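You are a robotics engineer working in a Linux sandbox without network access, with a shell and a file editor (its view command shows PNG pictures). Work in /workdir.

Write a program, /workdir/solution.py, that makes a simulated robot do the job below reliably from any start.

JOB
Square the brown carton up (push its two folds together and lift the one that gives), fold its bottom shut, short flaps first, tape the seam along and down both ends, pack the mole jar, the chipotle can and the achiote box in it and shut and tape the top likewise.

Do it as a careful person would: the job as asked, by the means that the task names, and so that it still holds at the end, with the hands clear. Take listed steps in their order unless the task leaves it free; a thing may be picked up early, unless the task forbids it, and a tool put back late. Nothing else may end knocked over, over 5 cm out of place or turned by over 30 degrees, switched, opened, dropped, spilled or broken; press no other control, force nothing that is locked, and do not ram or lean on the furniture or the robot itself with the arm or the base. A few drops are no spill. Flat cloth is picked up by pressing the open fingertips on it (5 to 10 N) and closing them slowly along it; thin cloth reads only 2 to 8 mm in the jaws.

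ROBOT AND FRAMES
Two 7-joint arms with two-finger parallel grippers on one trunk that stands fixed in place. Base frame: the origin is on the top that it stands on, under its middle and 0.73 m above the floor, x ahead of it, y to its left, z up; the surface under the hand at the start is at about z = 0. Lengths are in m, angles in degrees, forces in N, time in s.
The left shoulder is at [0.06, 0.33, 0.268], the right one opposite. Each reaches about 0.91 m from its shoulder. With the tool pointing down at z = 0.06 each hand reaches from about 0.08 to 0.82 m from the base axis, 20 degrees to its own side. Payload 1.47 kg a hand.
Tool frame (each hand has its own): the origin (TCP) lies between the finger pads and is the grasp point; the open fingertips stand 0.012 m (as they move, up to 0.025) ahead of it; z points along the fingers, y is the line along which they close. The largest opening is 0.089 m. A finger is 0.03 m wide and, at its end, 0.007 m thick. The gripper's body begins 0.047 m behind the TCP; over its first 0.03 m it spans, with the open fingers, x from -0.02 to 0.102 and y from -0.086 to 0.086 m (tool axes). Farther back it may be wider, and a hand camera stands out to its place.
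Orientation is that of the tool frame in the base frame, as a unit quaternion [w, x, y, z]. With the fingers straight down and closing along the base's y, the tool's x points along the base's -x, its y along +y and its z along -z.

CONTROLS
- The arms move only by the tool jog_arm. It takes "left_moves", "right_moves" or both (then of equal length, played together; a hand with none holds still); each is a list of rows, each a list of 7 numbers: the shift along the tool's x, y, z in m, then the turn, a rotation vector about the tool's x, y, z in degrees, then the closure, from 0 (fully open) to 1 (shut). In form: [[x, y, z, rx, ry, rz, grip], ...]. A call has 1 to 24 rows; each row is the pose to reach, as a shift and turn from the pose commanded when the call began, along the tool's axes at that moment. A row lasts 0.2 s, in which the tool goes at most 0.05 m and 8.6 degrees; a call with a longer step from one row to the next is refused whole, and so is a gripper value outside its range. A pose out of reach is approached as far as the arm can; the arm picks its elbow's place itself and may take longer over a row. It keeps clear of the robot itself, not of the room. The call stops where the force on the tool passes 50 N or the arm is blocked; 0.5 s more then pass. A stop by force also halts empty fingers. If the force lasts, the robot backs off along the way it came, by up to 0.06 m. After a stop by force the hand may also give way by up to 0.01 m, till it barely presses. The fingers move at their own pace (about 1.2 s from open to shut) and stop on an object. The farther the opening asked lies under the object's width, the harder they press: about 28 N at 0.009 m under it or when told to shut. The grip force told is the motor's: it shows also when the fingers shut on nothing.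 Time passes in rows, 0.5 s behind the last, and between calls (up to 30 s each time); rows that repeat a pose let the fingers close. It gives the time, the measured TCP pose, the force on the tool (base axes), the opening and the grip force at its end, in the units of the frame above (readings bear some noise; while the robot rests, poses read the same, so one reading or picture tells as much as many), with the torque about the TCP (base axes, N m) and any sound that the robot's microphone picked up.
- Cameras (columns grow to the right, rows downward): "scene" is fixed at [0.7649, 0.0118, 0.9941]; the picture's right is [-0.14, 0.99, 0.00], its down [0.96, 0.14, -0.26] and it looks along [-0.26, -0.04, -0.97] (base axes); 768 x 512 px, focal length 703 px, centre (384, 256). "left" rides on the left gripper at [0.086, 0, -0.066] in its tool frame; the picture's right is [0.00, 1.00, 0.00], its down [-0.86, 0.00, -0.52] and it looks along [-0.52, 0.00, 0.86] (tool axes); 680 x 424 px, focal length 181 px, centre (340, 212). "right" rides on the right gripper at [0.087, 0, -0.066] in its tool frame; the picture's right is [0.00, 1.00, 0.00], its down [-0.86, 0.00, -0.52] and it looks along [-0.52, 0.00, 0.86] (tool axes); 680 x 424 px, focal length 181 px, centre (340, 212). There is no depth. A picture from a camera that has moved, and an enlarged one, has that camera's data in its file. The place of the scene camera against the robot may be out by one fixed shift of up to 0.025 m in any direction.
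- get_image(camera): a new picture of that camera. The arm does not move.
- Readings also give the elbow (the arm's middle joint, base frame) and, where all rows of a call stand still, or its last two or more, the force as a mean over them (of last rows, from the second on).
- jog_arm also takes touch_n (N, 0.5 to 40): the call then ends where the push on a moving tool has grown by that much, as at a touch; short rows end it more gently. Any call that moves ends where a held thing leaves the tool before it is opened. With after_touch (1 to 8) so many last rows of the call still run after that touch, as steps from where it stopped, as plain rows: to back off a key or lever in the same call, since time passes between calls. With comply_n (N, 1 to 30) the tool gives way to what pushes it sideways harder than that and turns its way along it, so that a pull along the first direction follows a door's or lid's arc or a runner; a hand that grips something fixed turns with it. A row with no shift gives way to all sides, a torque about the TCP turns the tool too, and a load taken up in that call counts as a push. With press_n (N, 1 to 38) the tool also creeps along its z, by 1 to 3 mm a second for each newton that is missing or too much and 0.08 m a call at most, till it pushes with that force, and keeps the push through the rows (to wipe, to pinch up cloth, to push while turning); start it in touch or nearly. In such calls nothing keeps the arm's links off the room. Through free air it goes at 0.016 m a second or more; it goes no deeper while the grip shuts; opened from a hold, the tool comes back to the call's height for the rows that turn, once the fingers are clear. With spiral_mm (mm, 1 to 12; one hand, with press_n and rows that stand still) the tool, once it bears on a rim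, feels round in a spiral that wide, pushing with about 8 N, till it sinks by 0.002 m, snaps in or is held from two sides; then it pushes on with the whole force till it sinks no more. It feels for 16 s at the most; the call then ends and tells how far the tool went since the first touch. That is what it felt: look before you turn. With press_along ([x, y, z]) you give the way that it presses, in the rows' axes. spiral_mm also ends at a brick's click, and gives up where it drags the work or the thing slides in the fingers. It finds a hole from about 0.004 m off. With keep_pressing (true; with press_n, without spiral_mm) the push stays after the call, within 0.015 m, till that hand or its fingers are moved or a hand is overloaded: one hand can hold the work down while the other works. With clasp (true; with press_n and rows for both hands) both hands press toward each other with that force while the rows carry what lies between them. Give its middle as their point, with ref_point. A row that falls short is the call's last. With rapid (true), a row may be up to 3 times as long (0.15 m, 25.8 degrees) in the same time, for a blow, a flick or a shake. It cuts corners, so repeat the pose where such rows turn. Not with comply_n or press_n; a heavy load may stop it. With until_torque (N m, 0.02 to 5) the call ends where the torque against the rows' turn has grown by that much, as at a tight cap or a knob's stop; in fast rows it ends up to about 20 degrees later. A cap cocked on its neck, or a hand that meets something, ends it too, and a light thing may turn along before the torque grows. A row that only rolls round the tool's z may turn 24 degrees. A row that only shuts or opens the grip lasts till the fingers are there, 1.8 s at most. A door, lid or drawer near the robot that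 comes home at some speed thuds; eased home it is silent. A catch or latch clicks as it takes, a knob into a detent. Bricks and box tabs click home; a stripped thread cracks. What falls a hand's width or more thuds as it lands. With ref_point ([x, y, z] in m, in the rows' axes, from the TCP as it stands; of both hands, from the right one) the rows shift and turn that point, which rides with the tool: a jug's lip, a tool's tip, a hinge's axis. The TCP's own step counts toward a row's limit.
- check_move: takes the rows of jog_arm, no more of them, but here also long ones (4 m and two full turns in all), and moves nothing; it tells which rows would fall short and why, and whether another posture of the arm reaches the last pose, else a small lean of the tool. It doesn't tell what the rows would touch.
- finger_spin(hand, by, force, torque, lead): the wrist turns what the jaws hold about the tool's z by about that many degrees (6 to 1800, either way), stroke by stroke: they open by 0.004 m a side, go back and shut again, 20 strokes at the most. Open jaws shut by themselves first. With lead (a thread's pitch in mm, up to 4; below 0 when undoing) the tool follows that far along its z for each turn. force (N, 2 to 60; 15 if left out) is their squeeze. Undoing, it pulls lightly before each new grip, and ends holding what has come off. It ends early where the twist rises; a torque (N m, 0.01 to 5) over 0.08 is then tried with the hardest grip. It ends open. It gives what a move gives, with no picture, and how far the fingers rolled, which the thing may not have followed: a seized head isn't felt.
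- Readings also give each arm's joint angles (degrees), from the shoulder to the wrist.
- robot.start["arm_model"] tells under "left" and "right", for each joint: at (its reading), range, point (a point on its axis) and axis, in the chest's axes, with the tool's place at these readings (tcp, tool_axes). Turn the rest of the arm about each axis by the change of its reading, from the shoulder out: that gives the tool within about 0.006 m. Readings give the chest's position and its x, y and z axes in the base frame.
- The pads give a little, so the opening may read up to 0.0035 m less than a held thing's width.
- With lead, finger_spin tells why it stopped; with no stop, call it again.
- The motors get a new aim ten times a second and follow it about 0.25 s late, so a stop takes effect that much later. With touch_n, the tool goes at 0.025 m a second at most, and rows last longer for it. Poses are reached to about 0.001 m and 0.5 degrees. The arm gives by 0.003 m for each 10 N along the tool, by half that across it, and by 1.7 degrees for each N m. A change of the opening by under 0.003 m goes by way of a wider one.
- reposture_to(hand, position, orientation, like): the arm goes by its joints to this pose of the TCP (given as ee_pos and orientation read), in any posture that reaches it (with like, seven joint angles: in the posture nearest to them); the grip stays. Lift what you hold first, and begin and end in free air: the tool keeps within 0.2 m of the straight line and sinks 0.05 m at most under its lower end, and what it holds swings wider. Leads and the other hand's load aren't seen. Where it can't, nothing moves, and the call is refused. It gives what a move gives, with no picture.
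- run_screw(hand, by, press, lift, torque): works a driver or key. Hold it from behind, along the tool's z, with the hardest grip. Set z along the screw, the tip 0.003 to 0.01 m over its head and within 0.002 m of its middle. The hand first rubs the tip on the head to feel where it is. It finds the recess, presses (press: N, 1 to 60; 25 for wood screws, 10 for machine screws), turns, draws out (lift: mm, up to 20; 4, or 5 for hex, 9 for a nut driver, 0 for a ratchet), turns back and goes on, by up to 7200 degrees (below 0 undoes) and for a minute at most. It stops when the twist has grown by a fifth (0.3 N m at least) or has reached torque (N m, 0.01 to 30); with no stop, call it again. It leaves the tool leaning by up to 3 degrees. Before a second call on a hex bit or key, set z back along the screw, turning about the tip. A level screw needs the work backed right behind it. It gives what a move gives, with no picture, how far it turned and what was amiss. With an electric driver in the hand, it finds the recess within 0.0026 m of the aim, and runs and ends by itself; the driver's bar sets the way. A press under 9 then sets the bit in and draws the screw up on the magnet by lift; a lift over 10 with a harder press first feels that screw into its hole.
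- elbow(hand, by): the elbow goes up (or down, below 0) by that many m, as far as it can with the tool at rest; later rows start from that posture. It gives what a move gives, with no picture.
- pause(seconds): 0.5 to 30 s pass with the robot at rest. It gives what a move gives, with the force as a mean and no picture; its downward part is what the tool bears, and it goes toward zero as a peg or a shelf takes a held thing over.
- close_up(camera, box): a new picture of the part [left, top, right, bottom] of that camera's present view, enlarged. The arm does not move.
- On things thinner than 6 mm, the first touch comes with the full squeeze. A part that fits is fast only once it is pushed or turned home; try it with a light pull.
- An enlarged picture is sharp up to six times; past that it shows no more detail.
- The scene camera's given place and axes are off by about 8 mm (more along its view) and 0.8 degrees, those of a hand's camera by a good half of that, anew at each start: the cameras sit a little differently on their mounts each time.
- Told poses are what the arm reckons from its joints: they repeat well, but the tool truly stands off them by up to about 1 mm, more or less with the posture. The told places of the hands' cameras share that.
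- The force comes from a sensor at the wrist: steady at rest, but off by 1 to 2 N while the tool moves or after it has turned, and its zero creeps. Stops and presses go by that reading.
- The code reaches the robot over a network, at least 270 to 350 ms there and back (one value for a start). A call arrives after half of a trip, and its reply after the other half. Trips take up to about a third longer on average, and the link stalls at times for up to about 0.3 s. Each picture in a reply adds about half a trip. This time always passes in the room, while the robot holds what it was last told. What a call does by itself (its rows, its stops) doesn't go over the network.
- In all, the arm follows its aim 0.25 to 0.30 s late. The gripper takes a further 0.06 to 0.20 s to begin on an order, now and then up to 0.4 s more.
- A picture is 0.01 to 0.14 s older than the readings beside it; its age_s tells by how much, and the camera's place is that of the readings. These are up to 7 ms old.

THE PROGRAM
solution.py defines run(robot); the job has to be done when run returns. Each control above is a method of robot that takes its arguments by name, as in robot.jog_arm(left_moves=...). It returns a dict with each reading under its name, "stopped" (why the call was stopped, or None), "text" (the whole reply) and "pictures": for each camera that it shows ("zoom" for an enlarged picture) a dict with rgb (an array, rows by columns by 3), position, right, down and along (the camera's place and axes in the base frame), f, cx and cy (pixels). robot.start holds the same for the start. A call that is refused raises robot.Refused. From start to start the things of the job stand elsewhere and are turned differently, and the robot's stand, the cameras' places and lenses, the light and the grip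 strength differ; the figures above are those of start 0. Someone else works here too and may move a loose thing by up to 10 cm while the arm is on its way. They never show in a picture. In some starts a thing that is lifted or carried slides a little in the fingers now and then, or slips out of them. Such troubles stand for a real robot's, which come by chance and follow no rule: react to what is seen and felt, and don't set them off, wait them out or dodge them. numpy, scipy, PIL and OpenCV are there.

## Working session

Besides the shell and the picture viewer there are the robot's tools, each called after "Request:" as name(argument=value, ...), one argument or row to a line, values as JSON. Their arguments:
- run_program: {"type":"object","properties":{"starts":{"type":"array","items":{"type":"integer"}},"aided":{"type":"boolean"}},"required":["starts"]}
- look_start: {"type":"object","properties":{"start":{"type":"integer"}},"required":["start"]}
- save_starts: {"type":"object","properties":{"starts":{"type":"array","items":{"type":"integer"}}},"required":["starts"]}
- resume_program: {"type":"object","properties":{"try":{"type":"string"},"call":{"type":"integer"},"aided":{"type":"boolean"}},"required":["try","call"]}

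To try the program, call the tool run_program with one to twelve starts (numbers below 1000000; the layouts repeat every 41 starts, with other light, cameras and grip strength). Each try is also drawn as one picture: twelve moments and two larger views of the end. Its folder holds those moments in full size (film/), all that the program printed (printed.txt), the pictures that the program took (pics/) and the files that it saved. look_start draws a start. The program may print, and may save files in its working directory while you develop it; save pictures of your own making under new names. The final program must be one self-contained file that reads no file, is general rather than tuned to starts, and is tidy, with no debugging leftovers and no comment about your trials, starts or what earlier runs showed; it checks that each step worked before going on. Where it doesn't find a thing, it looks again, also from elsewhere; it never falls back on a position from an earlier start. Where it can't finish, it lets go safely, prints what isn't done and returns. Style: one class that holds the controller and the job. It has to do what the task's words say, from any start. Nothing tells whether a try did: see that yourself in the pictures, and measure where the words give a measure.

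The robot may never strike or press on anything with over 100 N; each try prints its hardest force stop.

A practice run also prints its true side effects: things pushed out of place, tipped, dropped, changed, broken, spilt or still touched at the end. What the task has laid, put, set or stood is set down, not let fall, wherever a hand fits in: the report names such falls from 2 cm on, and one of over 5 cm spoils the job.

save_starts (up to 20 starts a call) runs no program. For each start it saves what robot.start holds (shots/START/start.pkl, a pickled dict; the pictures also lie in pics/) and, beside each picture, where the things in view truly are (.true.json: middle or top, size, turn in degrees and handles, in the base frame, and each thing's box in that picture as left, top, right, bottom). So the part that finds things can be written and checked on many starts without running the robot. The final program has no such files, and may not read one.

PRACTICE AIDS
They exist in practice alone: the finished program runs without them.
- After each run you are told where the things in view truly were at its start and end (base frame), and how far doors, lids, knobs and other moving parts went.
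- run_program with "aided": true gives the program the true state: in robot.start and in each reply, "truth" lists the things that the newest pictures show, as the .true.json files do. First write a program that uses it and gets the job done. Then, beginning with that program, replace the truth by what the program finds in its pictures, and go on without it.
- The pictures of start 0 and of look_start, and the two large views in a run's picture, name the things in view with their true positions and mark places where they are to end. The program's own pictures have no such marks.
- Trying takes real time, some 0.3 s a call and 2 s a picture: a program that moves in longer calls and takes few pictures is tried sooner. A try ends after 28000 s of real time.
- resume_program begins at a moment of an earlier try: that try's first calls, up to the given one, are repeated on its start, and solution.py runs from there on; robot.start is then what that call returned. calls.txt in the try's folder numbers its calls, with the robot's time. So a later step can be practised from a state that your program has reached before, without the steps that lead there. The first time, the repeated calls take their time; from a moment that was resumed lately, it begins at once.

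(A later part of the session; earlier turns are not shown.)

View /tmp/m.png

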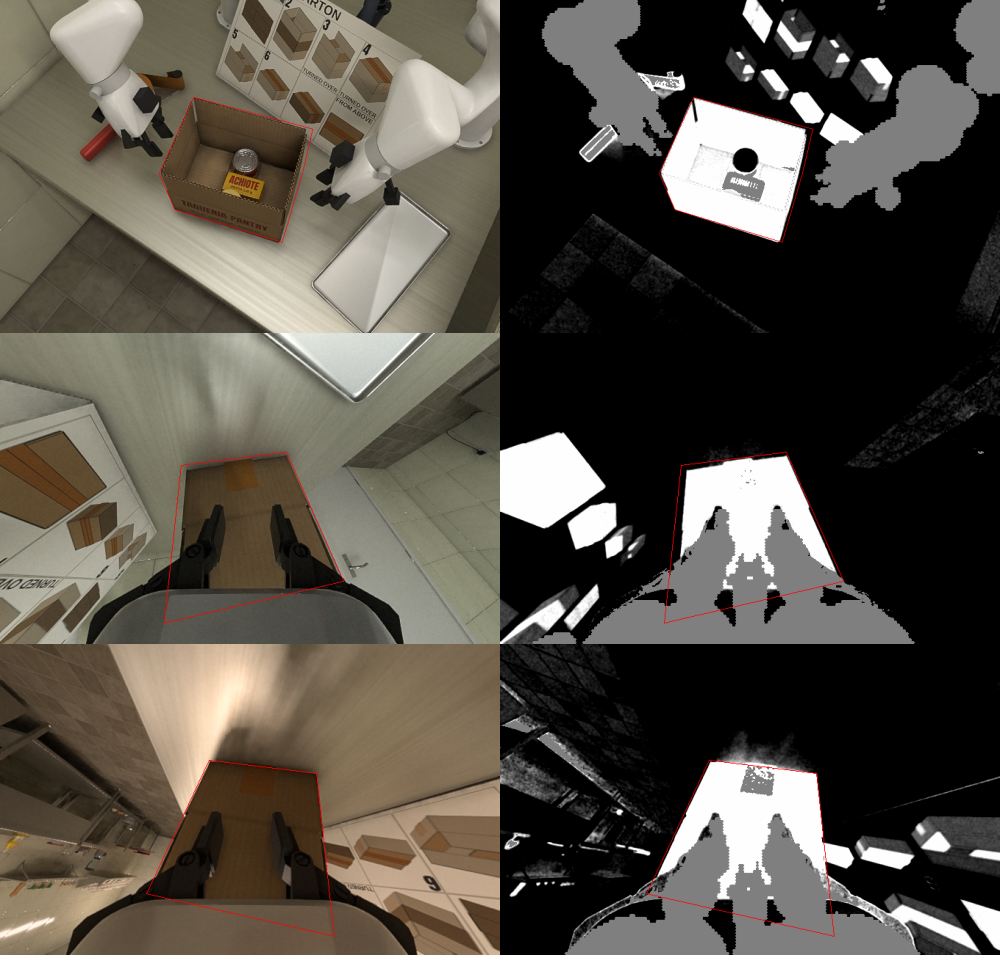

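```bash
cd /workdir; sed -n '/== 11/,$p' runs/041_start9/out.txt | head -50; sed -n '/== 11/,/== 18/p' runs/041_start5/out.txt; cat dev/inhand.py; python3 dev/inhand.py 041_start9 041_start5 041_start3 041_start4
```

```text
== 11 pack the mole jar call 338 t=584
 see jar 0.426 0.256 133 q0.62 err -0 -1 0.0
 see carton 0.449 -0.097 -80 q0.85 err -17 -5 9.8
  blocked 88.1 Bb=90 Fb=90 Lb=90 Rb=90 F [-0.3  0.  -1.5] [0.4 0.3 0.7]
Trying to pack the mole jar: the mole jar does not go in.
TROUBLE 355 
 see jar 0.430 0.254 125 q0.64 err -0 -2 0.0
 see carton 0.468 -0.090 -90 q0.85 err 1 2 -0.5
set [ 0.001  0.    -0.027] [-0.5  0.1 -1.8]
 see carton 0.463 -0.090 -88 q0.86 err -3 2 1.1
 see jar 0.524 -0.091 -184 q0.98 err -0 -1 0.0
berth [ 0.007 -0.003]
== 12 pack the chipotle can call 385 t=684
 see can 0.520 0.232 250 q0.44 err 2 0 0.0
 see carton 0.466 -0.091 -89 q0.81 err -0 1 0.1
set [ 0.    -0.    -0.026] [ 0.6 -0.4  0.6]
 see carton 0.466 -0.089 -89 q0.81 err -0 3 -0.2
 see can 0.412 -0.093 13 q0.99 err 1 -1 0.0
berth [-0.    -0.003]
== 13 pack the achiote box call 408 t=732
 see box 0.611 0.205 259 q0.83 err 1 -2 -0.1
halt in row 8 (left hand): the held thing left the tool; the commanded pose is now the measured o
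Trying to pack the achiote box: the achiote box has slipped from the fingers.
TROUBLE 419 approach>reach>glide>go>move>check_held
 see box 0.613 0.217 154 q0.51 err -0 22 39.2
 see box 0.592 0.196 160 q0.49 err -21 1 44.5
 see box 0.597 0.206 156 q0.52 err -16 11 41.1
Trying to pack the achiote box: the fingers have missed the achiote box.
TROUBLE 435 pick>take
 see box 0.595 0.202 156 q0.51 err -18 7 41.0
Trying to pack the achiote box: the fingers have missed the achiote box.
TROUBLE 444 pick>take
 see box 0.596 0.204 156 q0.52 err -17 9 41.2
Trying to pack the achiote box: the fingers have missed the achiote box.
TROUBLE 453 pick>take
 see box 0.595 0.203 156 q0.51 err -18 8 41.3
Trying to pack the achiote box: the fingers have missed the achiote box.
TROUBLE 462 pick>take
Not done: pack the achiote box; set the carton straight to shut its top; fold the short top flaps; fold the long top flaps; tape the first half of the top seam; turn the carton round; tape the second half of the top seam; take the hands away.
== 11 pack the mole jar call 341 t=614
 see jar 0.442 0.269 110 q0.68 err 2 1 0.0
halt in row 7 (left hand): the held thing left the tool; the commanded pose is now the measured o
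Trying to pack the mole jar: the mole jar has slipped from the fingers.
TROUBLE 351 pick>shift>go>move>check_held
 see jar 0.441 0.270 85 q0.68 err 1 1 0.0
 see carton 0.488 -0.011 -80 q0.87 err -11 -3 5.0
set [-0.     0.001 -0.026] [-0.3  0.  -1.9]
 see carton 0.485 -0.004 -82 q0.88 err -3 3 0.4
 see jar 0.539 -0.001 -182 q0.99 err -1 0 0.0
berth [ 0.    -0.004]
== 12 pack the chipotle can call 373 t=684
 see can 0.537 0.266 47 q0.41 err 2 -0 0.0
 see carton 0.489 -0.008 -83 q0.81 err 0 -1 0.1
set [-0.001  0.    -0.026] [-0.1  0.3  0.7]
 see carton 0.488 -0.006 -83 q0.81 err -1 1 -0.0
 see can 0.434 -0.015 -11 q0.99 err 2 0 0.0
berth [-0.    -0.002]
== 13 pack the achiote box call 396 t=735
 see box 0.632 0.263 93 q0.86 err 2 0 -0.2
 see carton 0.487 -0.004 -83 q0.91 err -2 3 -0.2
set [ 0.002 -0.001 -0.021] [-0.1 -0.1 -1. ]
 see carton 0.484 -0.004 -80 q0.86 err -5 3 2.3
 see box 0.530 0.006 -8 q0.83 err 43 4 74.2
berth [0.047 0.001]
Trying to pack the achiote box: a hand has come down on something.
TROUBLE 422 come_down
 see carton 0.487 -0.003 -84 q0.87 err -1 3 -1.1
 see box 0.486 0.003 -83 q0.82 err -1 1 -0.5
berth [-0.    -0.003]
== 14 set the carton straight to shut its top call 429 t=805
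swing left [   4.    6.   -1.  107. -148.  -56.  -98.] [  12.     6.1   -9.3  107.3 -146.8  -56.5  -99.6] None
 see carton 0.487 -0.003 -84 q0.79 err -1 3 -1.2
clasp [(10, 0), (10, 0)] 12.8
  carried 10.7 87.9 Bb=90 Fb=90 Lb=90 Rb=90 F [-4.7  9.8  2. ] [  1.1 -11.1   0.3]
== 15 fold the short top flaps call 445 t=834
 see carton 0.562 -0.008 -66 q0.86 err -0 -1 -1.0
  shorts 87.9 Bb=90 Fb=90 Lb=90 Lt=109 Rb=90 Rt=112 F [ 2.1 -0.8  3.2] [-1.2 -0.   3.9]
  shorts 4.0 4.1 87.9 Bb=90 Fb=90 Lb=90 Lt=61 Rb=90 Rt=63 F [ 0.1 -0.1 -0.1] [ 0.1 -0.1  0.1]
 see carton 0.563 -0.008 -64 q0.90 err 1 -1 0.8
  shorts 87.9 Bb=90 Fb=90 Lb=90 Lt=148 Rb=90 Rt=150 F [ 1.5 -1.9  0.6] [-0.5  2.2  0.8]
  shorts 2.8 2.8 87.9 Bb=90 Lb=90 Lt=91 Rb=90 Rt=91 F [-0.1  0.3 -0. ] [ 0.3 -0.3 -0.2]
== 16 fold the long top flaps call 480 t=910
 see carton 0.561 -0.009 -65 q0.95 err -1 -2 -0.4
  longs 87.9 Bt=89 Ft=90 Lb=90 Lt=91 Rb=90 Rt=91 F [-2.1 -0.4  4.6] [1.1 2.3 5.3]
  held 87.9 Bt=90 Ft=89 Lb=90 Lt=91 Rb=90 Rt=91 F [-3.3  1.8 11.5] [ 0.  -0.7 -0.2]
== 17 tape the first half of the top seam call 500 t=943
 see carton 0.564 -0.009 -60 q0.96 err 2 -3 1.9
 see gun 0.677 -0.433 157 q0.82 err 0 -2 -0.0
no glide right
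handle 1365 1546 0.467
roll [ 1.8 -3.2  0.2] 0
roll [ 2.1 -3.9 -0.1] 0
roll [ 0.2 -1.4  8.1] 0
Trying to tape the first half of the top seam: no tape comes off the roll.
TROUBLE 533 lay_strip
no glide right
 see carton 0.564 -0.010 -61 q0.96 err 2 -3 2.1
 see gun 0.674 -0.434 157 q0.83 err -0 -2 -0.0
no glide right
handle 1327 1250 0.293
roll [ 2.2 -3.3 -0. ] 1
roll [ 1.9 -3.2 -0.5] 2
roll [ 1.1 -1.   7.9] 5
halt in row 3 (left hand): the held thing left the tool; the commanded pose is now the measured o
roll [ 0.6 -0.6  6.8] 6
roll [ 0.5 -0.5  7.2] 8
 see carton 0.563 -0.008 -62 q0.89 err 1 -2 0.3
tape [47 44 44 67 63 62 61 58 56 55]
== 18 turn the carton round call 591 t=1100
"""inhand.py RUN...: slides of held things, and things that move while no hand is near (aided logs)."""
import sys; sys.path.insert(0,'/workdir/dev')
from lib import *
np.set_printoptions(precision=3,suppress=True)
for run in sys.argv[1:]:
    L=readlog(run if '/' in run else 'runs/'+run); held={}; last={}; out=[]; n=0
    for k,(c,a,r) in enumerate(L):
        if 'left_ee_pos' not in r: continue
        T={t['name']:t for t in r.get('truth',[])}
        for name in ('red tape gun','mole jar','chipotle can','achiote box'):
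            if name not in T: continue
            h='right' if 'gun' in name else 'left'; w,x,y,z=r[h+'_orientation']; R=Rot.from_quat([x,y,z,w]).as_matrix(); P=np.array(T[name]['centre'])
            rel=R.T@(P-r[h+'_ee_pos']); near=np.linalg.norm(rel)<.09; grip=near and r[h+'_gripper_force']>12 and r[h+'_gripper_width']>.012
            nm=name.split()[-1]
            if grip and name not in held: held[name]=[rel,r['time'],P]; n+=1
            elif name in held:
                r0,t0,P0=held[name]
                if grip and np.linalg.norm(rel-r0)>.004: out.append('slide %s call %d +%.0fs %s'%(nm,k,r['time']-t0,np.round(1e3*(rel-r0)))); held[name][0]=rel
                if not grip:
                    if r[h+'_gripper_force']>12: out.append('SLIP %s call %d +%.0fs hand %s -> %s'%(nm,k,r['time']-t0,np.array(r[h+'_ee_pos']),P))
                    del held[name]
            elif name in last and np.linalg.norm(P-last[name])>.015 and not ('brown carton inside' in T and np.linalg.norm((P-T['brown carton inside']['top'])[:2])<.1): out.append('moved %s call %d by %s hand %.2f off'%(nm,k,P-last[name],np.linalg.norm(rel)))
            last[name]=P
    print(run,n,'holds:','; '.join(out))
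041_start9 6 holds: slide gun call 148 +20s [1. 5. 0.]; slide gun call 153 +25s [ 1.  4. -0.]; slide gun call 163 +36s [1. 4. 0.]; slide gun call 166 +43s [-11. -12.  -0.]; slide jar call 359 +30s [ 1. -1.  7.]; SLIP box call 418 +5s hand [0.556 0.122 0.226] -> [0.613 0.195 0.047]
041_start5 11 holds: SLIP jar call 350 +2s hand [0.436 0.269 0.135] -> [0.44  0.269 0.038]; slide jar call 414 +4s [ -1.   1. -20.]; slide can call 414 +4s [ -0.   1. -20.]; moved jar call 441 by [0.066 0.011 0.   ] hand 0.17 off; moved can call 441 by [ 0.075 -0.023  0.003] hand 0.17 off; moved box call 441 by [ 0.067 -0.006  0.002] hand 0.15 off; slide gun call 515 +6s [-2. -0.  9.]; slide gun call 540 +48s [ 1. -0. -6.]
041_start3 8 holds: slide gun call 183 +47s [-5. -0.  3.]; slide jar call 393 +3s [  0.  -0. -22.]; slide can call 393 +3s [ -0.  -0. -22.]
041_start4 9 holds: slide jar call 406 +4s [ -1.  -0. -23.]; slide can call 406 +4s [ -1.  -0. -22.]
```

```bash
cd /workdir; ls runs/041_start9/look_3[45]*; python3 dev/refind.py 041_start9 carton $(ls runs/041_start9/look_3[45]* | sed -n 2p | sed 's/.*_//;s/.pkl//'); python3 - <<'E'
import sys; sys.path.insert(0,'dev')
from lib import *
for run,rg in (('041_start9',range(412,421)),('041_start5',range(347,353))):
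    L=readlog('runs/'+run)
    for k in rg:
        c,a,r=L[k]
        if 'left_ee_pos' in r: print(k,c,r['time'],r['left_ee_pos'],r['left_gripper_width'],r['left_gripper_force'],r.get('heard'),(r['stopped'] or '')[:60],[ (t['centre']) for t in r.get('truth',[]) if 'achi' in t['name']])
E
tail -12 runs/041_start9/printed.txt; ls runs/041_start9 | grep -v look_ | head -40
```

```text
runs/041_start9/look_343.pkl
runs/041_start9/look_35.pkl
runs/041_start9/look_351.pkl
35 lying tube [ 0.475 -0.089 94.474 -0.1  ] 0.94 [0.52, -0.083, 0.089] 94.0 cpu 0.6
414 jog_arm 743.3 [0.6184, 0.241, 0.1209] 0.0688 0.0 None  [[0.61, 0.207, 0.019]]
415 jog_arm 747.8 [0.6177, 0.2419, 0.0302] 0.0688 0.1 None  [[0.61, 0.207, 0.019]]
416 jog_arm 749.9 [0.6173, 0.2419, 0.0306] 0.0452 20.5 None  [[0.61, 0.207, 0.019]]
417 jog_arm 752.2 [0.6181, 0.2417, 0.1303] 0.0452 20.5 None  [[0.61, 0.206, 0.119]]
418 jog_arm 754.7 [0.5557, 0.1218, 0.2261] 0.0 17.6 None stopped in row 8 (left hand): the held thing left the tool;  [[0.613, 0.195, 0.047]]
419 pause 757.5 [0.5561, 0.1253, 0.224] 0.0 17.0 None  [[0.613, 0.195, 0.047]]
420 reposture_to 759.1 [0.6174, 0.2417, 0.1197] 0.0 17.3 None  [[0.613, 0.195, 0.047]]
347 jog_arm 628.2 [0.4357, 0.2684, 0.1417] 0.0781 0.0 None  [[0.63, 0.263, 0.019]]
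348 jog_arm 632.7 [0.4356, 0.2685, 0.052] 0.0781 0.1 None  [[0.63, 0.263, 0.019]]
349 jog_arm 635.1 [0.4355, 0.2685, 0.0521] 0.0535 22.5 None  [[0.63, 0.263, 0.019]]
350 jog_arm 637.4 [0.4359, 0.2688, 0.135] 0.0 16.8 None stopped in row 7 (left hand): the held thing left the tool;  [[0.63, 0.263, 0.019]]
351 pause 640.3 [0.4356, 0.2688, 0.1343] 0.0 17.0 None  [[0.63, 0.263, 0.019]]
352 reposture_to 642.1 [0.4353, 0.2679, 0.1423] 0.0 16.7 None  [[0.63, 0.263, 0.019]]
[11] call 355: the mole jar does not go in ()
[13] call 419: the achiote box has slipped from the fingers (approach>reach>glide>go>move>check_held)
[13] call 435: the fingers have missed the achiote box (pick>take)
[13] call 444: the fingers have missed the achiote box (pick>take)
[13] call 453: the fingers have missed the achiote box (pick>take)
[13] call 462: the fingers have missed the achiote box (pick>take)
last step 13
calls.txt
film
film.png
log.pkl
out.txt
pics
printed.txt
solution.py
start.pkl
state_0.pkl
state_1.pkl
state_10.pkl
state_11.pkl
state_12.pkl
state_13.pkl
state_2.pkl
state_3.pkl
state_4.pkl
state_5.pkl
state_6.pkl
state_7.pkl
state_8.pkl
state_9.pkl
```

View /tmp/m.png

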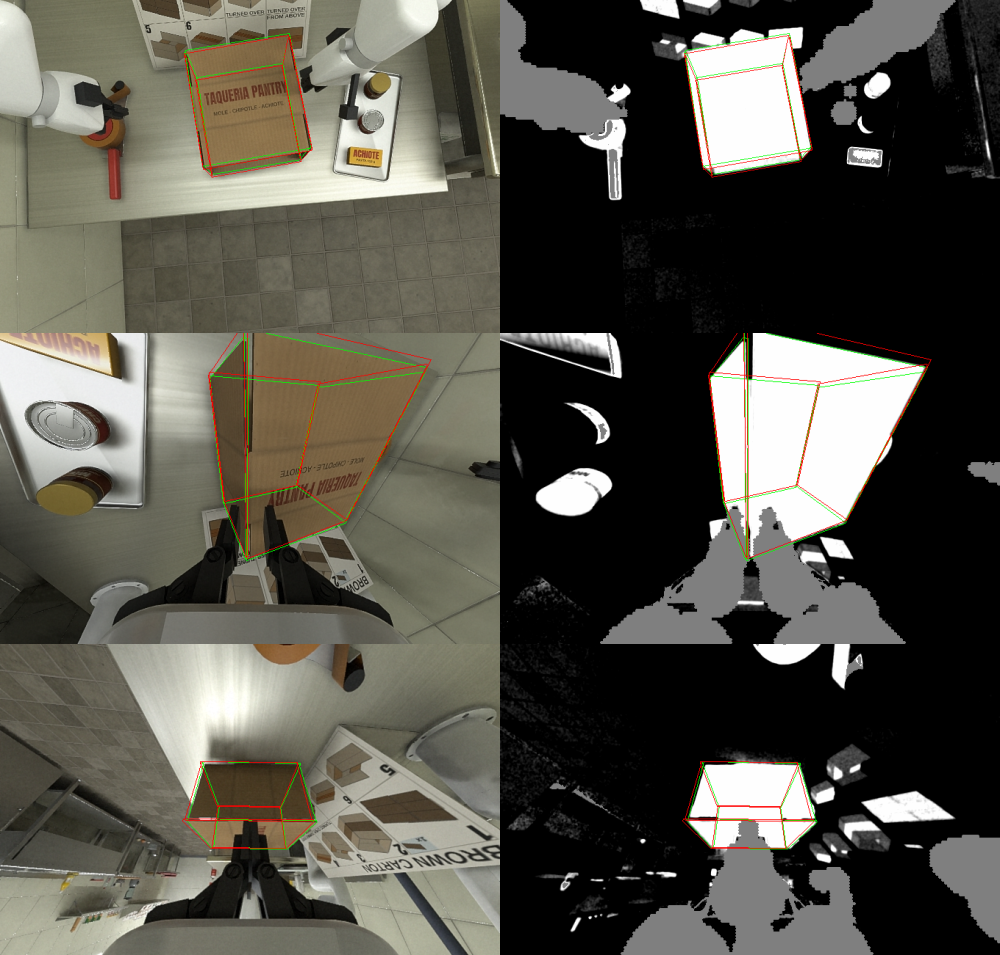

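```bash
cd /workdir; python3 dev/refind.py 041_start9 carton 351; python3 - <<'E'
import sys; sys.path.insert(0,'dev')
from lib import *
L=readlog('runs/041_start9')
for k in (415,416,417,418,419):
    c,a,r=L[k]; print(k,r['left_wrist_force'],r['left_torque'],[ {kk:v for kk,v in t.items() if kk not in('name','box')} for t in r.get('truth',[]) if 'achi' in t['name']])
print(np.round(L[418][1]['left_moves'][:9],3))
E
```

```text
351 tall [  0.449  -0.097 -79.767] 0.85 [0.466, -0.089, 0.008] -89.0 cpu 0.2
415 [-0.3, 0.2, -0.2] [-0.03, -0.06, 0.01] [{'centre': [0.61, 0.207, 0.019], 'size': [0.085, 0.045, 0.03], 'yaw': 79.0, 'tilt': 0, 'foot_top_z': [0.004, 0.034]}]
416 [-0.3, 0.5, 0.1] [-0.05, -0.01, 0.0] [{'centre': [0.61, 0.207, 0.019], 'size': [0.085, 0.045, 0.03], 'yaw': 78.0, 'tilt': 0, 'foot_top_z': [0.004, 0.034]}]
417 [-0.4, 0.2, -1.2] [0.03, -0.07, 0.0] [{'centre': [0.61, 0.206, 0.119], 'size': [0.085, 0.045, 0.03], 'yaw': 78.0, 'tilt': 0, 'foot_top_z': [0.104, 0.134]}]
418 [-0.9, -2.3, 2.2] [0.25, -0.12, -0.01] [{'centre': [0.613, 0.195, 0.047], 'size': [0.085, 0.045, 0.03], 'yaw': -65.0, 'tilt': 90, 'foot_top_z': [0.004, 0.089]}]
419 [-0.3, 0.3, 0.1] [-0.03, -0.05, 0.0] [{'centre': [0.613, 0.195, 0.047], 'size': [0.085, 0.045, 0.03], 'yaw': -65.0, 'tilt': 90, 'foot_top_z': [0.004, 0.089]}]
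[[ 0.019  0.006 -0.014 -0.     0.    -0.73   1.   ]
 [ 0.039  0.012 -0.029 -0.     0.    -1.46   1.   ]
 [ 0.058  0.018 -0.043 -0.     0.    -2.189  1.   ]
 [ 0.077  0.024 -0.057 -0.     0.    -2.919  1.   ]
 [ 0.097  0.029 -0.072 -0.     0.    -3.649  1.   ]
 [ 0.116  0.035 -0.086 -0.     0.    -4.379  1.   ]
 [ 0.135  0.041 -0.101 -0.     0.    -5.108  1.   ]
 [ 0.154  0.047 -0.115 -0.     0.    -5.838  1.   ]
 [ 0.177  0.054 -0.115 -0.     0.    -6.672  1.   ]]
```

View /tmp/m.png

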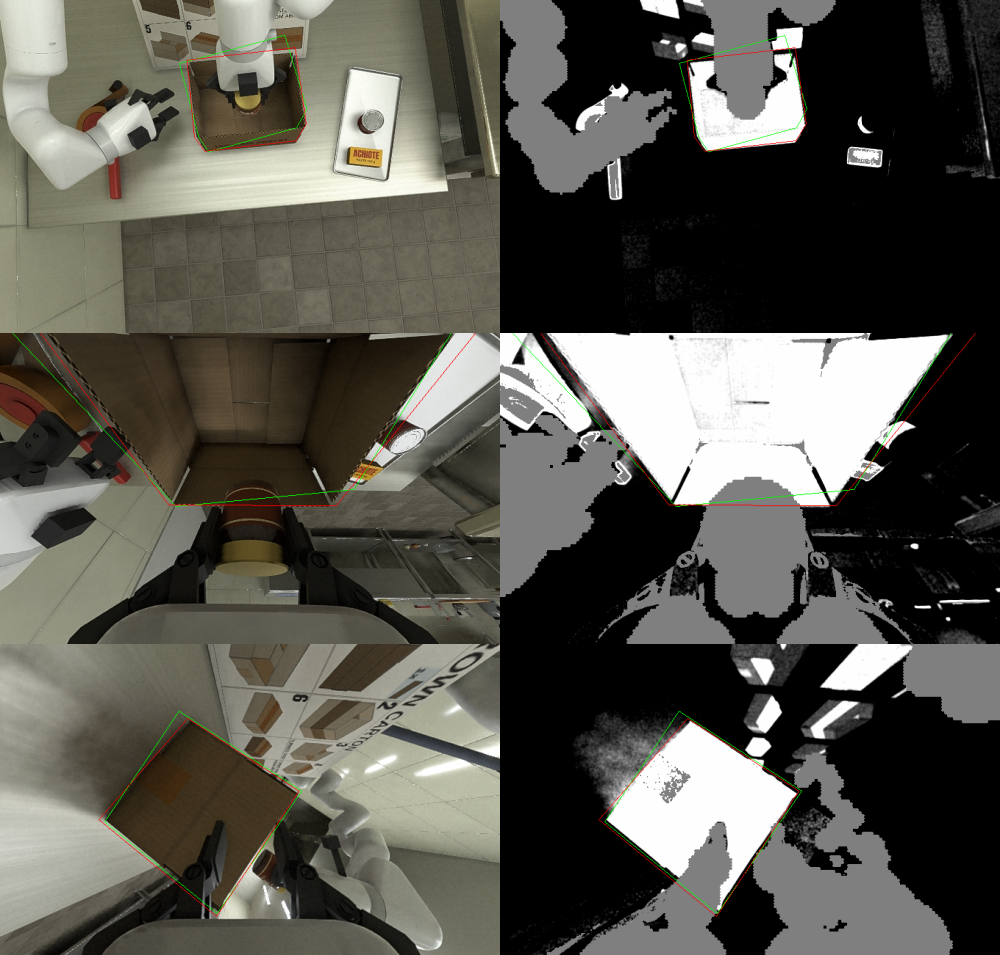

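```bash
cd /workdir; cat > dev/gunpics.py <<'E'
import sys; sys.path.insert(0,'/workdir/dev')
from relook import *
import cv2
from lib import readlog, Rot
ns,d=dry.make(27); out=[]
for run in sys.argv[1:]:
    L=readlog('runs/'+run)
    for n in sorted(int(f.split('_')[-1][:-4]) for f in glob.glob(f'/workdir/runs/{run}/look*')):
        P=pickle.load(open(f'/workdir/runs/{run}/look_{n}.pkl','rb'))
        if P[4]!=['right']: continue
        views,_,_,T,pics=getlook(ns,run,n)
        r=[x[2] for x in L[:n+1] if 'right_ee_pos' in x[2]][-1]; w,x,y,z=r['right_orientation']; R=Rot.from_quat([x,y,z,w]).as_matrix()
        g=T.get('red tape gun'); print(run,n,g and np.round(1e3*R.T@(np.array(g['centre'])-r['right_ee_pos'])),g and [np.round(1e3*R.T@(np.array(h['centre'] if isinstance(h,dict) else h)-r['right_ee_pos'])) for h in g.get('handles',[])],r['right_gripper_width'])
        im=np.array(pics['right']['rgb'])[...,::-1].copy(); m=np.uint8(127+127*views[0].colour('red'))[...,None].repeat(3,2)
        out.append(np.vstack([im[120:424,220:460],m[120:424,220:460]]))
cv2.imwrite('/tmp/m.png',np.hstack(out[2:8]))
E
python3 dev/gunpics.py 041_start5
```

```text
041_start5 153 [-47.  18.   8.] [array([46.,  0.,  8.])] 0.0221
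041_start5 158 [-47.  18.   9.] [array([47., -0.,  8.])] 0.0221
041_start5 252 [-48.  18.   8.] [array([45.,  0.,  8.])] 0.0221
041_start5 257 [-48.  17.   9.] [array([46.,  0.,  9.])] 0.0221
041_start5 513 [-47.  18.   8.] [array([46.,  0.,  8.])] 0.0221
041_start5 519 [-50.  18.  17.] [array([42., -0.,  1.])] 0.0221
041_start5 555 [-47.  18.   8.] [array([47.,  0.,  8.])] 0.0221
041_start5 561 [-47.  17.   9.] [array([47.,  1.,  8.])] 0.0221
041_start5 657 [-46.  17.   9.] [array([47.,  0.,  9.])] 0.0221
041_start5 663 [-47.  17.   9.] [array([47., -0.,  9.])] 0.0221
```

View /tmp/m.png

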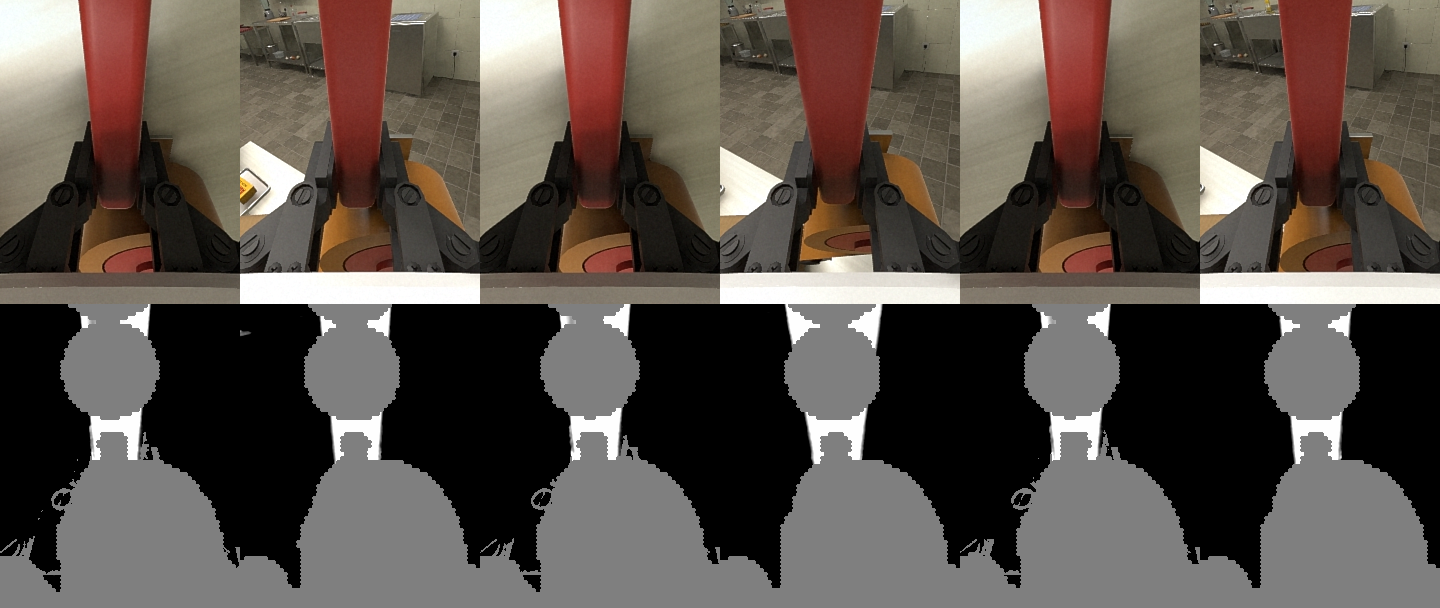

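```bash
cd /workdir; cat > dev/gunlog.py <<'E'
import sys; sys.path.insert(0,'/workdir/dev')
from lib import *
L=readlog('runs/'+sys.argv[1])
for k in range(int(sys.argv[2]),int(sys.argv[3])):
    c,a,r=L[k]
    if 'right_ee_pos' not in r: continue
    T={t['name']:t for t in r.get('truth',[])}; g=T.get('red tape gun'); w,x,y,z=r['right_orientation']; R=Rot.from_quat([x,y,z,w]).as_matrix()
    print(k,c[:3],[h[0] for h in a if 'moves' in h],r['right_ee_pos'],r['right_wrist_force'],r['right_gripper_width'],g and np.round(1e3*R.T@(np.array(g['centre'])-r['right_ee_pos'])),g and np.round(1e3*R.T@(np.array(g['handles'][0])-r['right_ee_pos'])),(r.get('heard') or '').count('rip'))
E
python3 dev/gunlog.py 041_start9 138 175; sed -n '/== 6/,/== 9/p' runs/041_start9/out.txt; grep -h "^tape" runs/041_start*/out.txt
```

```text
138 rep [] [0.6923, -0.4284, 0.2669] [0.5, 0.0, -4.2] 0.022 [-47.  17.   9.] [46. -0.  8.] 0
139 rep [] [0.6058, -0.2398, 0.4137] [-0.2, -0.8, -4.1] 0.022 [-47.  17.   8.] [47. -0.  7.] 0
140 jog ['r'] [0.6065, -0.2389, 0.4132] [-0.1, -0.4, -4.4] 0.022 [-47.  17.   9.] [46. -0.  8.] 0
142 jog ['r'] [0.5961, -0.2219, 0.3216] [1.2, -2.5, -3.7] 0.022 [-47.  17.   9.] [46. -1.  8.] 0
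143 pau [] [0.5958, -0.2215, 0.3211] [1.3, -3.0, -4.1] 0.022 [-47.  17.   9.] [46. -0.  8.] 0
144 jog ['r'] [0.5922, -0.2164, 0.3216] [2.1, -5.2, -3.5] 0.0224 [-47.  19.   9.] [46. -1.  7.] 1
145 jog ['r'] [0.5904, -0.2131, 0.3213] [2.4, -5.3, -3.2] 0.0232 [-47.  19.   9.] [46. -2.  7.] 0
146 jog ['r'] [0.5883, -0.2107, 0.3215] [2.4, -5.2, -3.8] 0.0236 [-47.  20.   9.] [45. -3.  7.] 0
147 jog ['r'] [0.5862, -0.207, 0.3217] [2.3, -5.1, -3.6] 0.0243 [-47.  20.   9.] [45. -4.  8.] 0
148 jog ['r'] [0.5842, -0.2037, 0.3216] [2.2, -5.2, -3.7] 0.0247 [-47.  22.   9.] [45. -5.  7.] 0
149 jog ['r'] [0.582, -0.2004, 0.3218] [2.5, -5.2, -3.6] 0.0255 [-47.  22.   9.] [45. -6.  7.] 0
150 jog ['r'] [0.5806, -0.1979, 0.3221] [2.9, -5.8, -3.5] 0.0258 [-46.  24.   8.] [44. -6.  8.] 0
151 jog ['r'] [0.5786, -0.196, 0.3221] [2.8, -5.6, -3.4] 0.0262 [-46.  24.   9.] [44. -7.  7.] 0
152 jog ['r'] [0.5776, -0.194, 0.322] [2.6, -5.8, -3.7] 0.027 [-46.  25.   9.] [43. -7.  7.] 0
153 jog ['r'] [0.5759, -0.1911, 0.3217] [2.9, -6.1, -3.6] 0.0277 [-45.  26.   9.] [44. -8.  7.] 0
154 jog ['r'] [0.5757, -0.1901, 0.3213] [2.6, -5.7, -3.9] 0.0277 [-45.  26.   8.] [43. -8.  6.] 0
155 jog ['r'] [0.5749, -0.1901, 0.3385] [2.2, -5.3, -4.6] 0.0281 [-45.  26.   9.] [43. -9.  8.] 0
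156 jog ['r'] [0.5733, -0.187, 0.3396] [2.7, -5.6, -4.3] 0.0285 [-45.  26.   9.] [43. -9.  6.] 0
157 jog ['r'] [0.572, -0.1852, 0.3401] [2.5, -5.9, -3.5] 0.0289 [-46.  27.   9.] [42. -9.  7.] 0
158 jog ['r'] [0.5707, -0.1833, 0.3403] [2.9, -6.0, -3.8] 0.0293 [-45.  28.   9.] [ 42. -10.   7.] 0
159 jog ['r'] [0.5697, -0.1817, 0.3396] [2.9, -5.9, -3.6] 0.0296 [-45.  28.   9.] [ 41. -10.   7.] 0
160 jog ['r'] [0.5682, -0.1801, 0.3399] [3.0, -6.0, -3.3] 0.03 [-45.  28.   9.] [ 41. -11.   7.] 0
161 jog ['r'] [0.5671, -0.1784, 0.34] [3.0, -6.2, -4.0] 0.03 [-44.  29.   9.] [ 42. -11.   7.] 0
162 jog ['r'] [0.5665, -0.177, 0.3403] [2.7, -6.2, -4.0] 0.0304 [-45.  29.   8.] [ 42. -11.   6.] 0
163 jog ['r'] [0.5657, -0.1756, 0.3397] [2.9, -6.4, -3.8] 0.0308 [-44.  30.   9.] [ 41. -12.   7.] 0
164 jog ['r'] [0.5652, -0.1753, 0.3564] [2.6, -5.9, -4.7] 0.0308 [-45.  30.   8.] [ 42. -11.   7.] 1
165 jog ['r'] [0.5644, -0.1736, 0.3572] [3.3, -6.5, -4.4] 0.0312 [-44.  30.   9.] [ 41. -11.   7.] 0
166 jog ['r'] [0.574, -0.1889, 0.3964] [-0.8, -0.5, -4.0] 0.022 [-55.  17.   9.] [39. -0.  7.] 1
167 jog ['r'] [0.5742, -0.1882, 0.3925] [-0.5, -0.7, -3.8] 0.022 [-55.  17.  10.] [39.  0.  7.] 0
168 jog ['r'] [0.5744, -0.1888, 0.3907] [-0.5, -1.3, 0.0] 0.022 [-55.  17.   9.] [39.  0.  7.] 1
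169 jog ['r'] [0.5744, -0.1893, 0.3896] [0.1, -1.6, 3.7] 0.022 [-54.  17.  10.] [40. -0.  7.] 0
170 jog ['r'] [0.5745, -0.1894, 0.3895] [0.0, -1.3, 2.7] 0.022 [-55.  17.  10.] [39. -1.  7.] 0
171 jog ['r'] [0.5529, -0.1556, 0.3896] [-0.1, -1.4, 3.3] 0.022 [-54.  17.   9.] [39.  0.  7.] 1
172 jog ['l'] [0.5529, -0.1554, 0.3895] [0.5, -1.2, 3.1] 0.022 [-55.  17.   9.] [39. -0.  8.] 0
173 jog ['r'] [0.526, -0.1132, 0.3897] [0.0, -1.3, 3.3] 0.022 [-55.  17.   9.] [39. -0.  8.] 2
174 jog ['r'] [0.4994, -0.0716, 0.3896] [0.1, -1.5, 3.1] 0.022 [-55.  17.   9.] [39.  0.  7.] 1
== 6 tape the first half of the bottom seam call 123 t=232
 see carton 0.491 -0.046 123 q0.95 err -7 10 0.2
 see gun 0.603 -0.448 181 q0.79 err 1 -0 0.7
no glide right
handle 1340 1187 0.316
roll [ 1.  -2.4 -0.4] 1
roll [ 1.4 -3.  -0.5] 2
roll [-1.3  1.5  7.5] 5
roll [-1.2  1.6  7.5] 7
roll [-1.1  1.4  7.3] 8
 see carton 0.499 -0.056 124 q0.89 err 1 -1 1.0
tape [45 49 51 65 62 61 58 57 52 50]
== 7 turn the carton round call 186 t=332
 see carton 0.499 -0.054 124 q0.87 err 1 1 0.9
clasp [(10, 0), (10, 0)] 14.1
  carried 10.4 88.0 Bb=90 Fb=90 Lb=91 Rb=91 F [6.7 9.  0.5] [-5.3 -8.4  4.3]
 see carton 0.497 -0.056 45 q0.90 err -0 -1 0.7
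clasp [(0, 0), (10, 0)] 13.4
  carried 10.8 88.0 Bb=90 Fb=90 Lb=91 Rb=91 F [9.  6.2 1.1] [-6.7 -7.8  2.9]
 see carton 0.500 -0.056 -45 q0.88 err 1 1 1.0
clasp [(0, 0), (10, 0)] 13.7
  carried 12.2 88.0 Bb=90 Fb=90 Ft=2 Lb=91 Rb=91 F [-8.   8.3  2.7] [ 9.8 -9.2  0.5]
== 8 tape the second half of the bottom seam call 233 t=410
 see carton 0.495 -0.056 -55 q0.88 err -2 2 1.0
 see gun 0.599 -0.447 181 q0.79 err 0 -1 0.2
handle 1274 1147 0.506
roll [ 1.8 -3.6 -0.4] 2
roll [ 2.4 -3.2 -0.4] 3
roll [ 0.4 -0.6  7.6] 5
halt in row 3 (left hand): the held thing left the tool; the commanded pose is now the measured o
roll [ 0.4 -1.1  7.7] 7
roll [ 0.5 -1.   8.4] 8
 see carton 0.501 -0.059 -55 q0.89 err 2 -2 1.3
tape [48 49 50 41 65 62 61 58 57 51]
== 9 lay it on its side call 284 t=501
tape [51 55 56 74 68 67 64 63 64 66]
tape [52 54 55 72 70 65 62 63 62 65]
tape [44 45 46 66 65 63 60 57 52 51]
tape [43 44 45 68 65 64 62 58 54 52]
tape [47 37 43 66 65 61 58 53 50 54]
tape [48 39 42 67 67 64 61 57 54 51]
tape [41 40 47 67 65 61 60 58 59 59]
tape [41 41 44 68 65 66 63 61 57 59]
tape [47 44 44 67 63 62 61 58 56 55]
tape [45 41 45 69 63 65 65 64 62 59]
tape [45 49 51 65 62 61 58 57 52 50]
tape [48 49 50 41 65 62 61 58 57 51]
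```

```bash
cd /workdir; cat > dev/cartest.py <<'E'
"""cartest.py RUNGLOB...: carton errors over saved looks"""
import sys; sys.path.insert(0,'/workdir/dev')
from relook import *
from multiprocessing import Pool
ns,d=dry.make(27); V=lambda *a: np.array(a,float)
def truth(T,form):
    t=None
    for a,b,k in (('right wall','left wall',0),('back wall','front wall',90)):
        if a in T and b in T: t=V(*np.add(T[a]['centre'],T[b]['centre'])[:2]/2,ns['heading'](np.subtract(T[a]['centre'],T[b]['centre']))+k)
    if t is None and 'inside' in T and 'lying' not in form: t=V(*T['inside']['top'][:2],T['inside']['yaw'])
    return t
def one(job):
    run,n,step=job
    views,d.pose,d.form,T,pics=getlook(ns,run,n)
    if len(views)<3 or d.form=='flat': return
    t=truth(T,d.form)
    if t is None: return
    d.upright=step>10 or step==10 and d.form!='lying'
    if d.upright and d.form=='tall' and 'open' in ns['SHAPES']: d.form='open'
    res=[]; d.report=lambda name,pose,q: res.append((pose,q))
    was=d.pose['carton']; d.spy_near(views,'carton',.12,was); pose,q=res[-1]
    R=ns['rot'](ns['UP'],90+ns['wrap'](t[2]-90,180))[:2,:2]
    return run,n,step,d.form,*(1e3*(pose[:2]-t[:2])@R),ns['wrap'](pose[2]-t[2],180),q
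jobs=[]
for g in sys.argv[1:]:
    for f in sorted(glob.glob('/workdir/runs/'+g)):
        run=f.split('/')[-1]; marks=[(int(l.split('call')[1].split()[0]),int(l.split()[1])) for l in open(f+('/out.txt' if os.path.exists(f+'/out.txt') else '/printed.txt')) if l.startswith('==')]
        for n in sorted(int(x.split('_')[-1][:-4]) for x in glob.glob(f+'/look*')):
            if not (run=='041_start3' and n>440): jobs.append((run,n,max([s for c,s in marks if c<n] or [0])))
rows=[r for r in Pool(2).map(one,jobs) if r]
for key in sorted({r[2:4] for r in rows}):
    E=np.array([r[4:] for r in rows if r[2:4]==key]); w=max((r for r in rows if r[2:4]==key),key=lambda r:np.hypot(r[4],r[5])+2*abs(r[6]))
    print('%2d %-11s n%2d mean %4.1f %4.1f %4.1f rms %4.1f %4.1f %4.1f qmin %.2f | worst %s %d: %.0f %.0f %.1f'%(*key,len(E),*E[:,:3].mean(0),*np.sqrt((E[:,:3]**2).mean(0)),E[:,3].min(),w[0],w[1],*w[4:7]))
print('all',np.sqrt((np.array([r[4:7] for r in rows])**2).mean(0)))
E
sed -i '2a import os' dev/cartest.py; OMP_NUM_THREADS=1 python3 dev/cartest.py '041*' '039*'
```

```text
Traceback (most recent call last):
  File "/workdir/dev/cartest.py", line 28, in <module>
    run=f.split('/')[-1]; marks=[(int(l.split('call')[1].split()[0]),int(l.split()[1])) for l in open(f+('/out.txt' if os.path.exists(f+'/out.txt') else '/printed.txt')) if l.startswith('==')]
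                                                                     ~~~^^^^^^^^^^^^^^
ValueError: invalid literal for int() with base 10: 'trouble'
```

```bash
cd /workdir; sed -i "s/if l.startswith('==')\]/if l.startswith('==') and l.split()[1].isdigit()]/" dev/cartest.py; OMP_NUM_THREADS=1 python3 dev/cartest.py '041*' '039*'
```

```text
 1 lying tube  n 8 mean -0.6 -0.5 -0.1 rms  0.7  0.7  0.2 qmin 0.93 | worst 039_start1 35: -1 -1 -0.6
 2 lying tube  n 8 mean -0.3  0.5 -0.1 rms  0.9  0.9  0.6 qmin 0.83 | worst 039_start1 43: -1 1 -1.2
 2 tube        n 5 mean -0.3  0.9  0.1 rms  0.9  1.7  0.8 qmin 0.74 | worst 041_start4 68: -1 3 -1.4
 3 tube        n 5 mean -1.0  1.0 -0.8 rms  1.6  1.6  1.2 qmin 0.82 | worst 041_start5 78: -2 0 -1.8
 4 tall trough n 8 mean -0.3  1.1 -0.0 rms  0.8  1.4  0.4 qmin 0.84 | worst 041_start4 108: -0 2 -0.5
 4 tube        n 8 mean -0.7  0.7 -0.5 rms  1.5  1.0  0.6 qmin 0.83 | worst 039_start1 83: -1 1 -1.2
 5 tall trough n 8 mean -0.5  0.8 -1.0 rms  1.6  1.1  1.0 qmin 0.95 | worst 039_start1 113: -4 2 -0.6
 6 tall        n17 mean  1.8  2.4  0.9 rms  4.1  3.9  1.2 qmin 0.88 | worst 041_start9 128: 13 1 0.2
 7 tall        n24 mean -0.6  0.1  0.0 rms  1.3  1.2  0.9 qmin 0.82 | worst 039_start1 190: -2 2 2.3
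 8 tall        n15 mean  0.9  0.1  0.4 rms  2.8  1.0  0.8 qmin 0.85 | worst 041_start4 236: 2 3 0.8
 9 lying       n 4 mean -0.9 44.2  0.2 rms  1.7 44.2  0.5 qmin 0.85 | worst 041_start9 317: 1 44 0.9
 9 tall        n12 mean -0.7 -0.2 -0.1 rms  1.4  1.5  1.1 qmin 0.79 | worst 039_start27 260: 0 -3 2.4
10 lying       n 8 mean -1.9 40.9 -0.2 rms  2.2 40.9  1.3 qmin 0.82 | worst 041_start9 326: -1 44 -2.6
10 tall        n 4 mean  0.5  3.4 -0.4 rms  0.6  3.8  1.4 qmin 0.76 | worst 041_start4 343: 0 6 0.8
11 tall        n15 mean -0.2  6.2  2.3 rms  3.4  8.2  4.1 qmin 0.82 | worst 041_start9 351: -5 17 9.8
12 tall        n14 mean  0.4  0.4 -0.2 rms  1.9  0.7  0.5 qmin 0.80 | worst 039_start1 357: -3 1 -0.7
13 tall        n13 mean  2.5  1.9 -0.4 rms  3.0  2.1  1.1 qmin 0.85 | worst 041_start5 420: 3 4 2.3
14 tall        n10 mean -1.3  2.0 -1.7 rms  2.4  2.4  2.0 qmin 0.73 | worst 041_start4 421: -4 5 -3.0
15 low trough  n 5 mean -0.5  1.2  0.1 rms  1.2  1.6  0.6 qmin 0.88 | worst 039_start1 438: 1 3 -0.9
15 tall        n 5 mean -0.7  0.9 -0.3 rms  1.2  1.2  0.7 qmin 0.82 | worst 039_start1 424: 1 2 -0.6
16 low trough  n 5 mean -1.2  1.0 -0.6 rms  1.8  1.3  0.7 qmin 0.94 | worst 041_start4 471: -3 2 -0.8
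17 low         n11 mean -2.2  1.1  1.9 rms  2.7  2.3  2.5 qmin 0.84 | worst 039_start2 461: -3 7 5.0
18 low         n15 mean -0.6 -0.3 -0.3 rms  1.1  0.9  0.7 qmin 0.80 | worst 041_start4 537: -2 0 -0.9
19 low         n 9 mean  0.3  0.9 -0.2 rms  2.5  1.4  0.6 qmin 0.84 | worst 039_start2 560: 4 3 0.7
all [2.237 9.85  1.46 ]
```

```bash
cd /workdir; python3 dev/refind.py 041_start9 carton 128; cp /tmp/m.png /tmp/a.png;  python3 dev/refind.py 039_start2 carton 461; python3 -c "
import cv2,numpy as np
a,b=cv2.imread('/tmp/a.png'),cv2.imread('/tmp/m.png'); cv2.imwrite('/tmp/m.png',np.hstack([a,b[:,:500]]))"
```

```text
128 tall [  0.491  -0.046 122.932] 0.95 [0.5, -0.059, 0.181] 123.0 cpu 0.2
461 low [  0.562  -0.011 -54.956] 0.96 None None cpu 0.2
```

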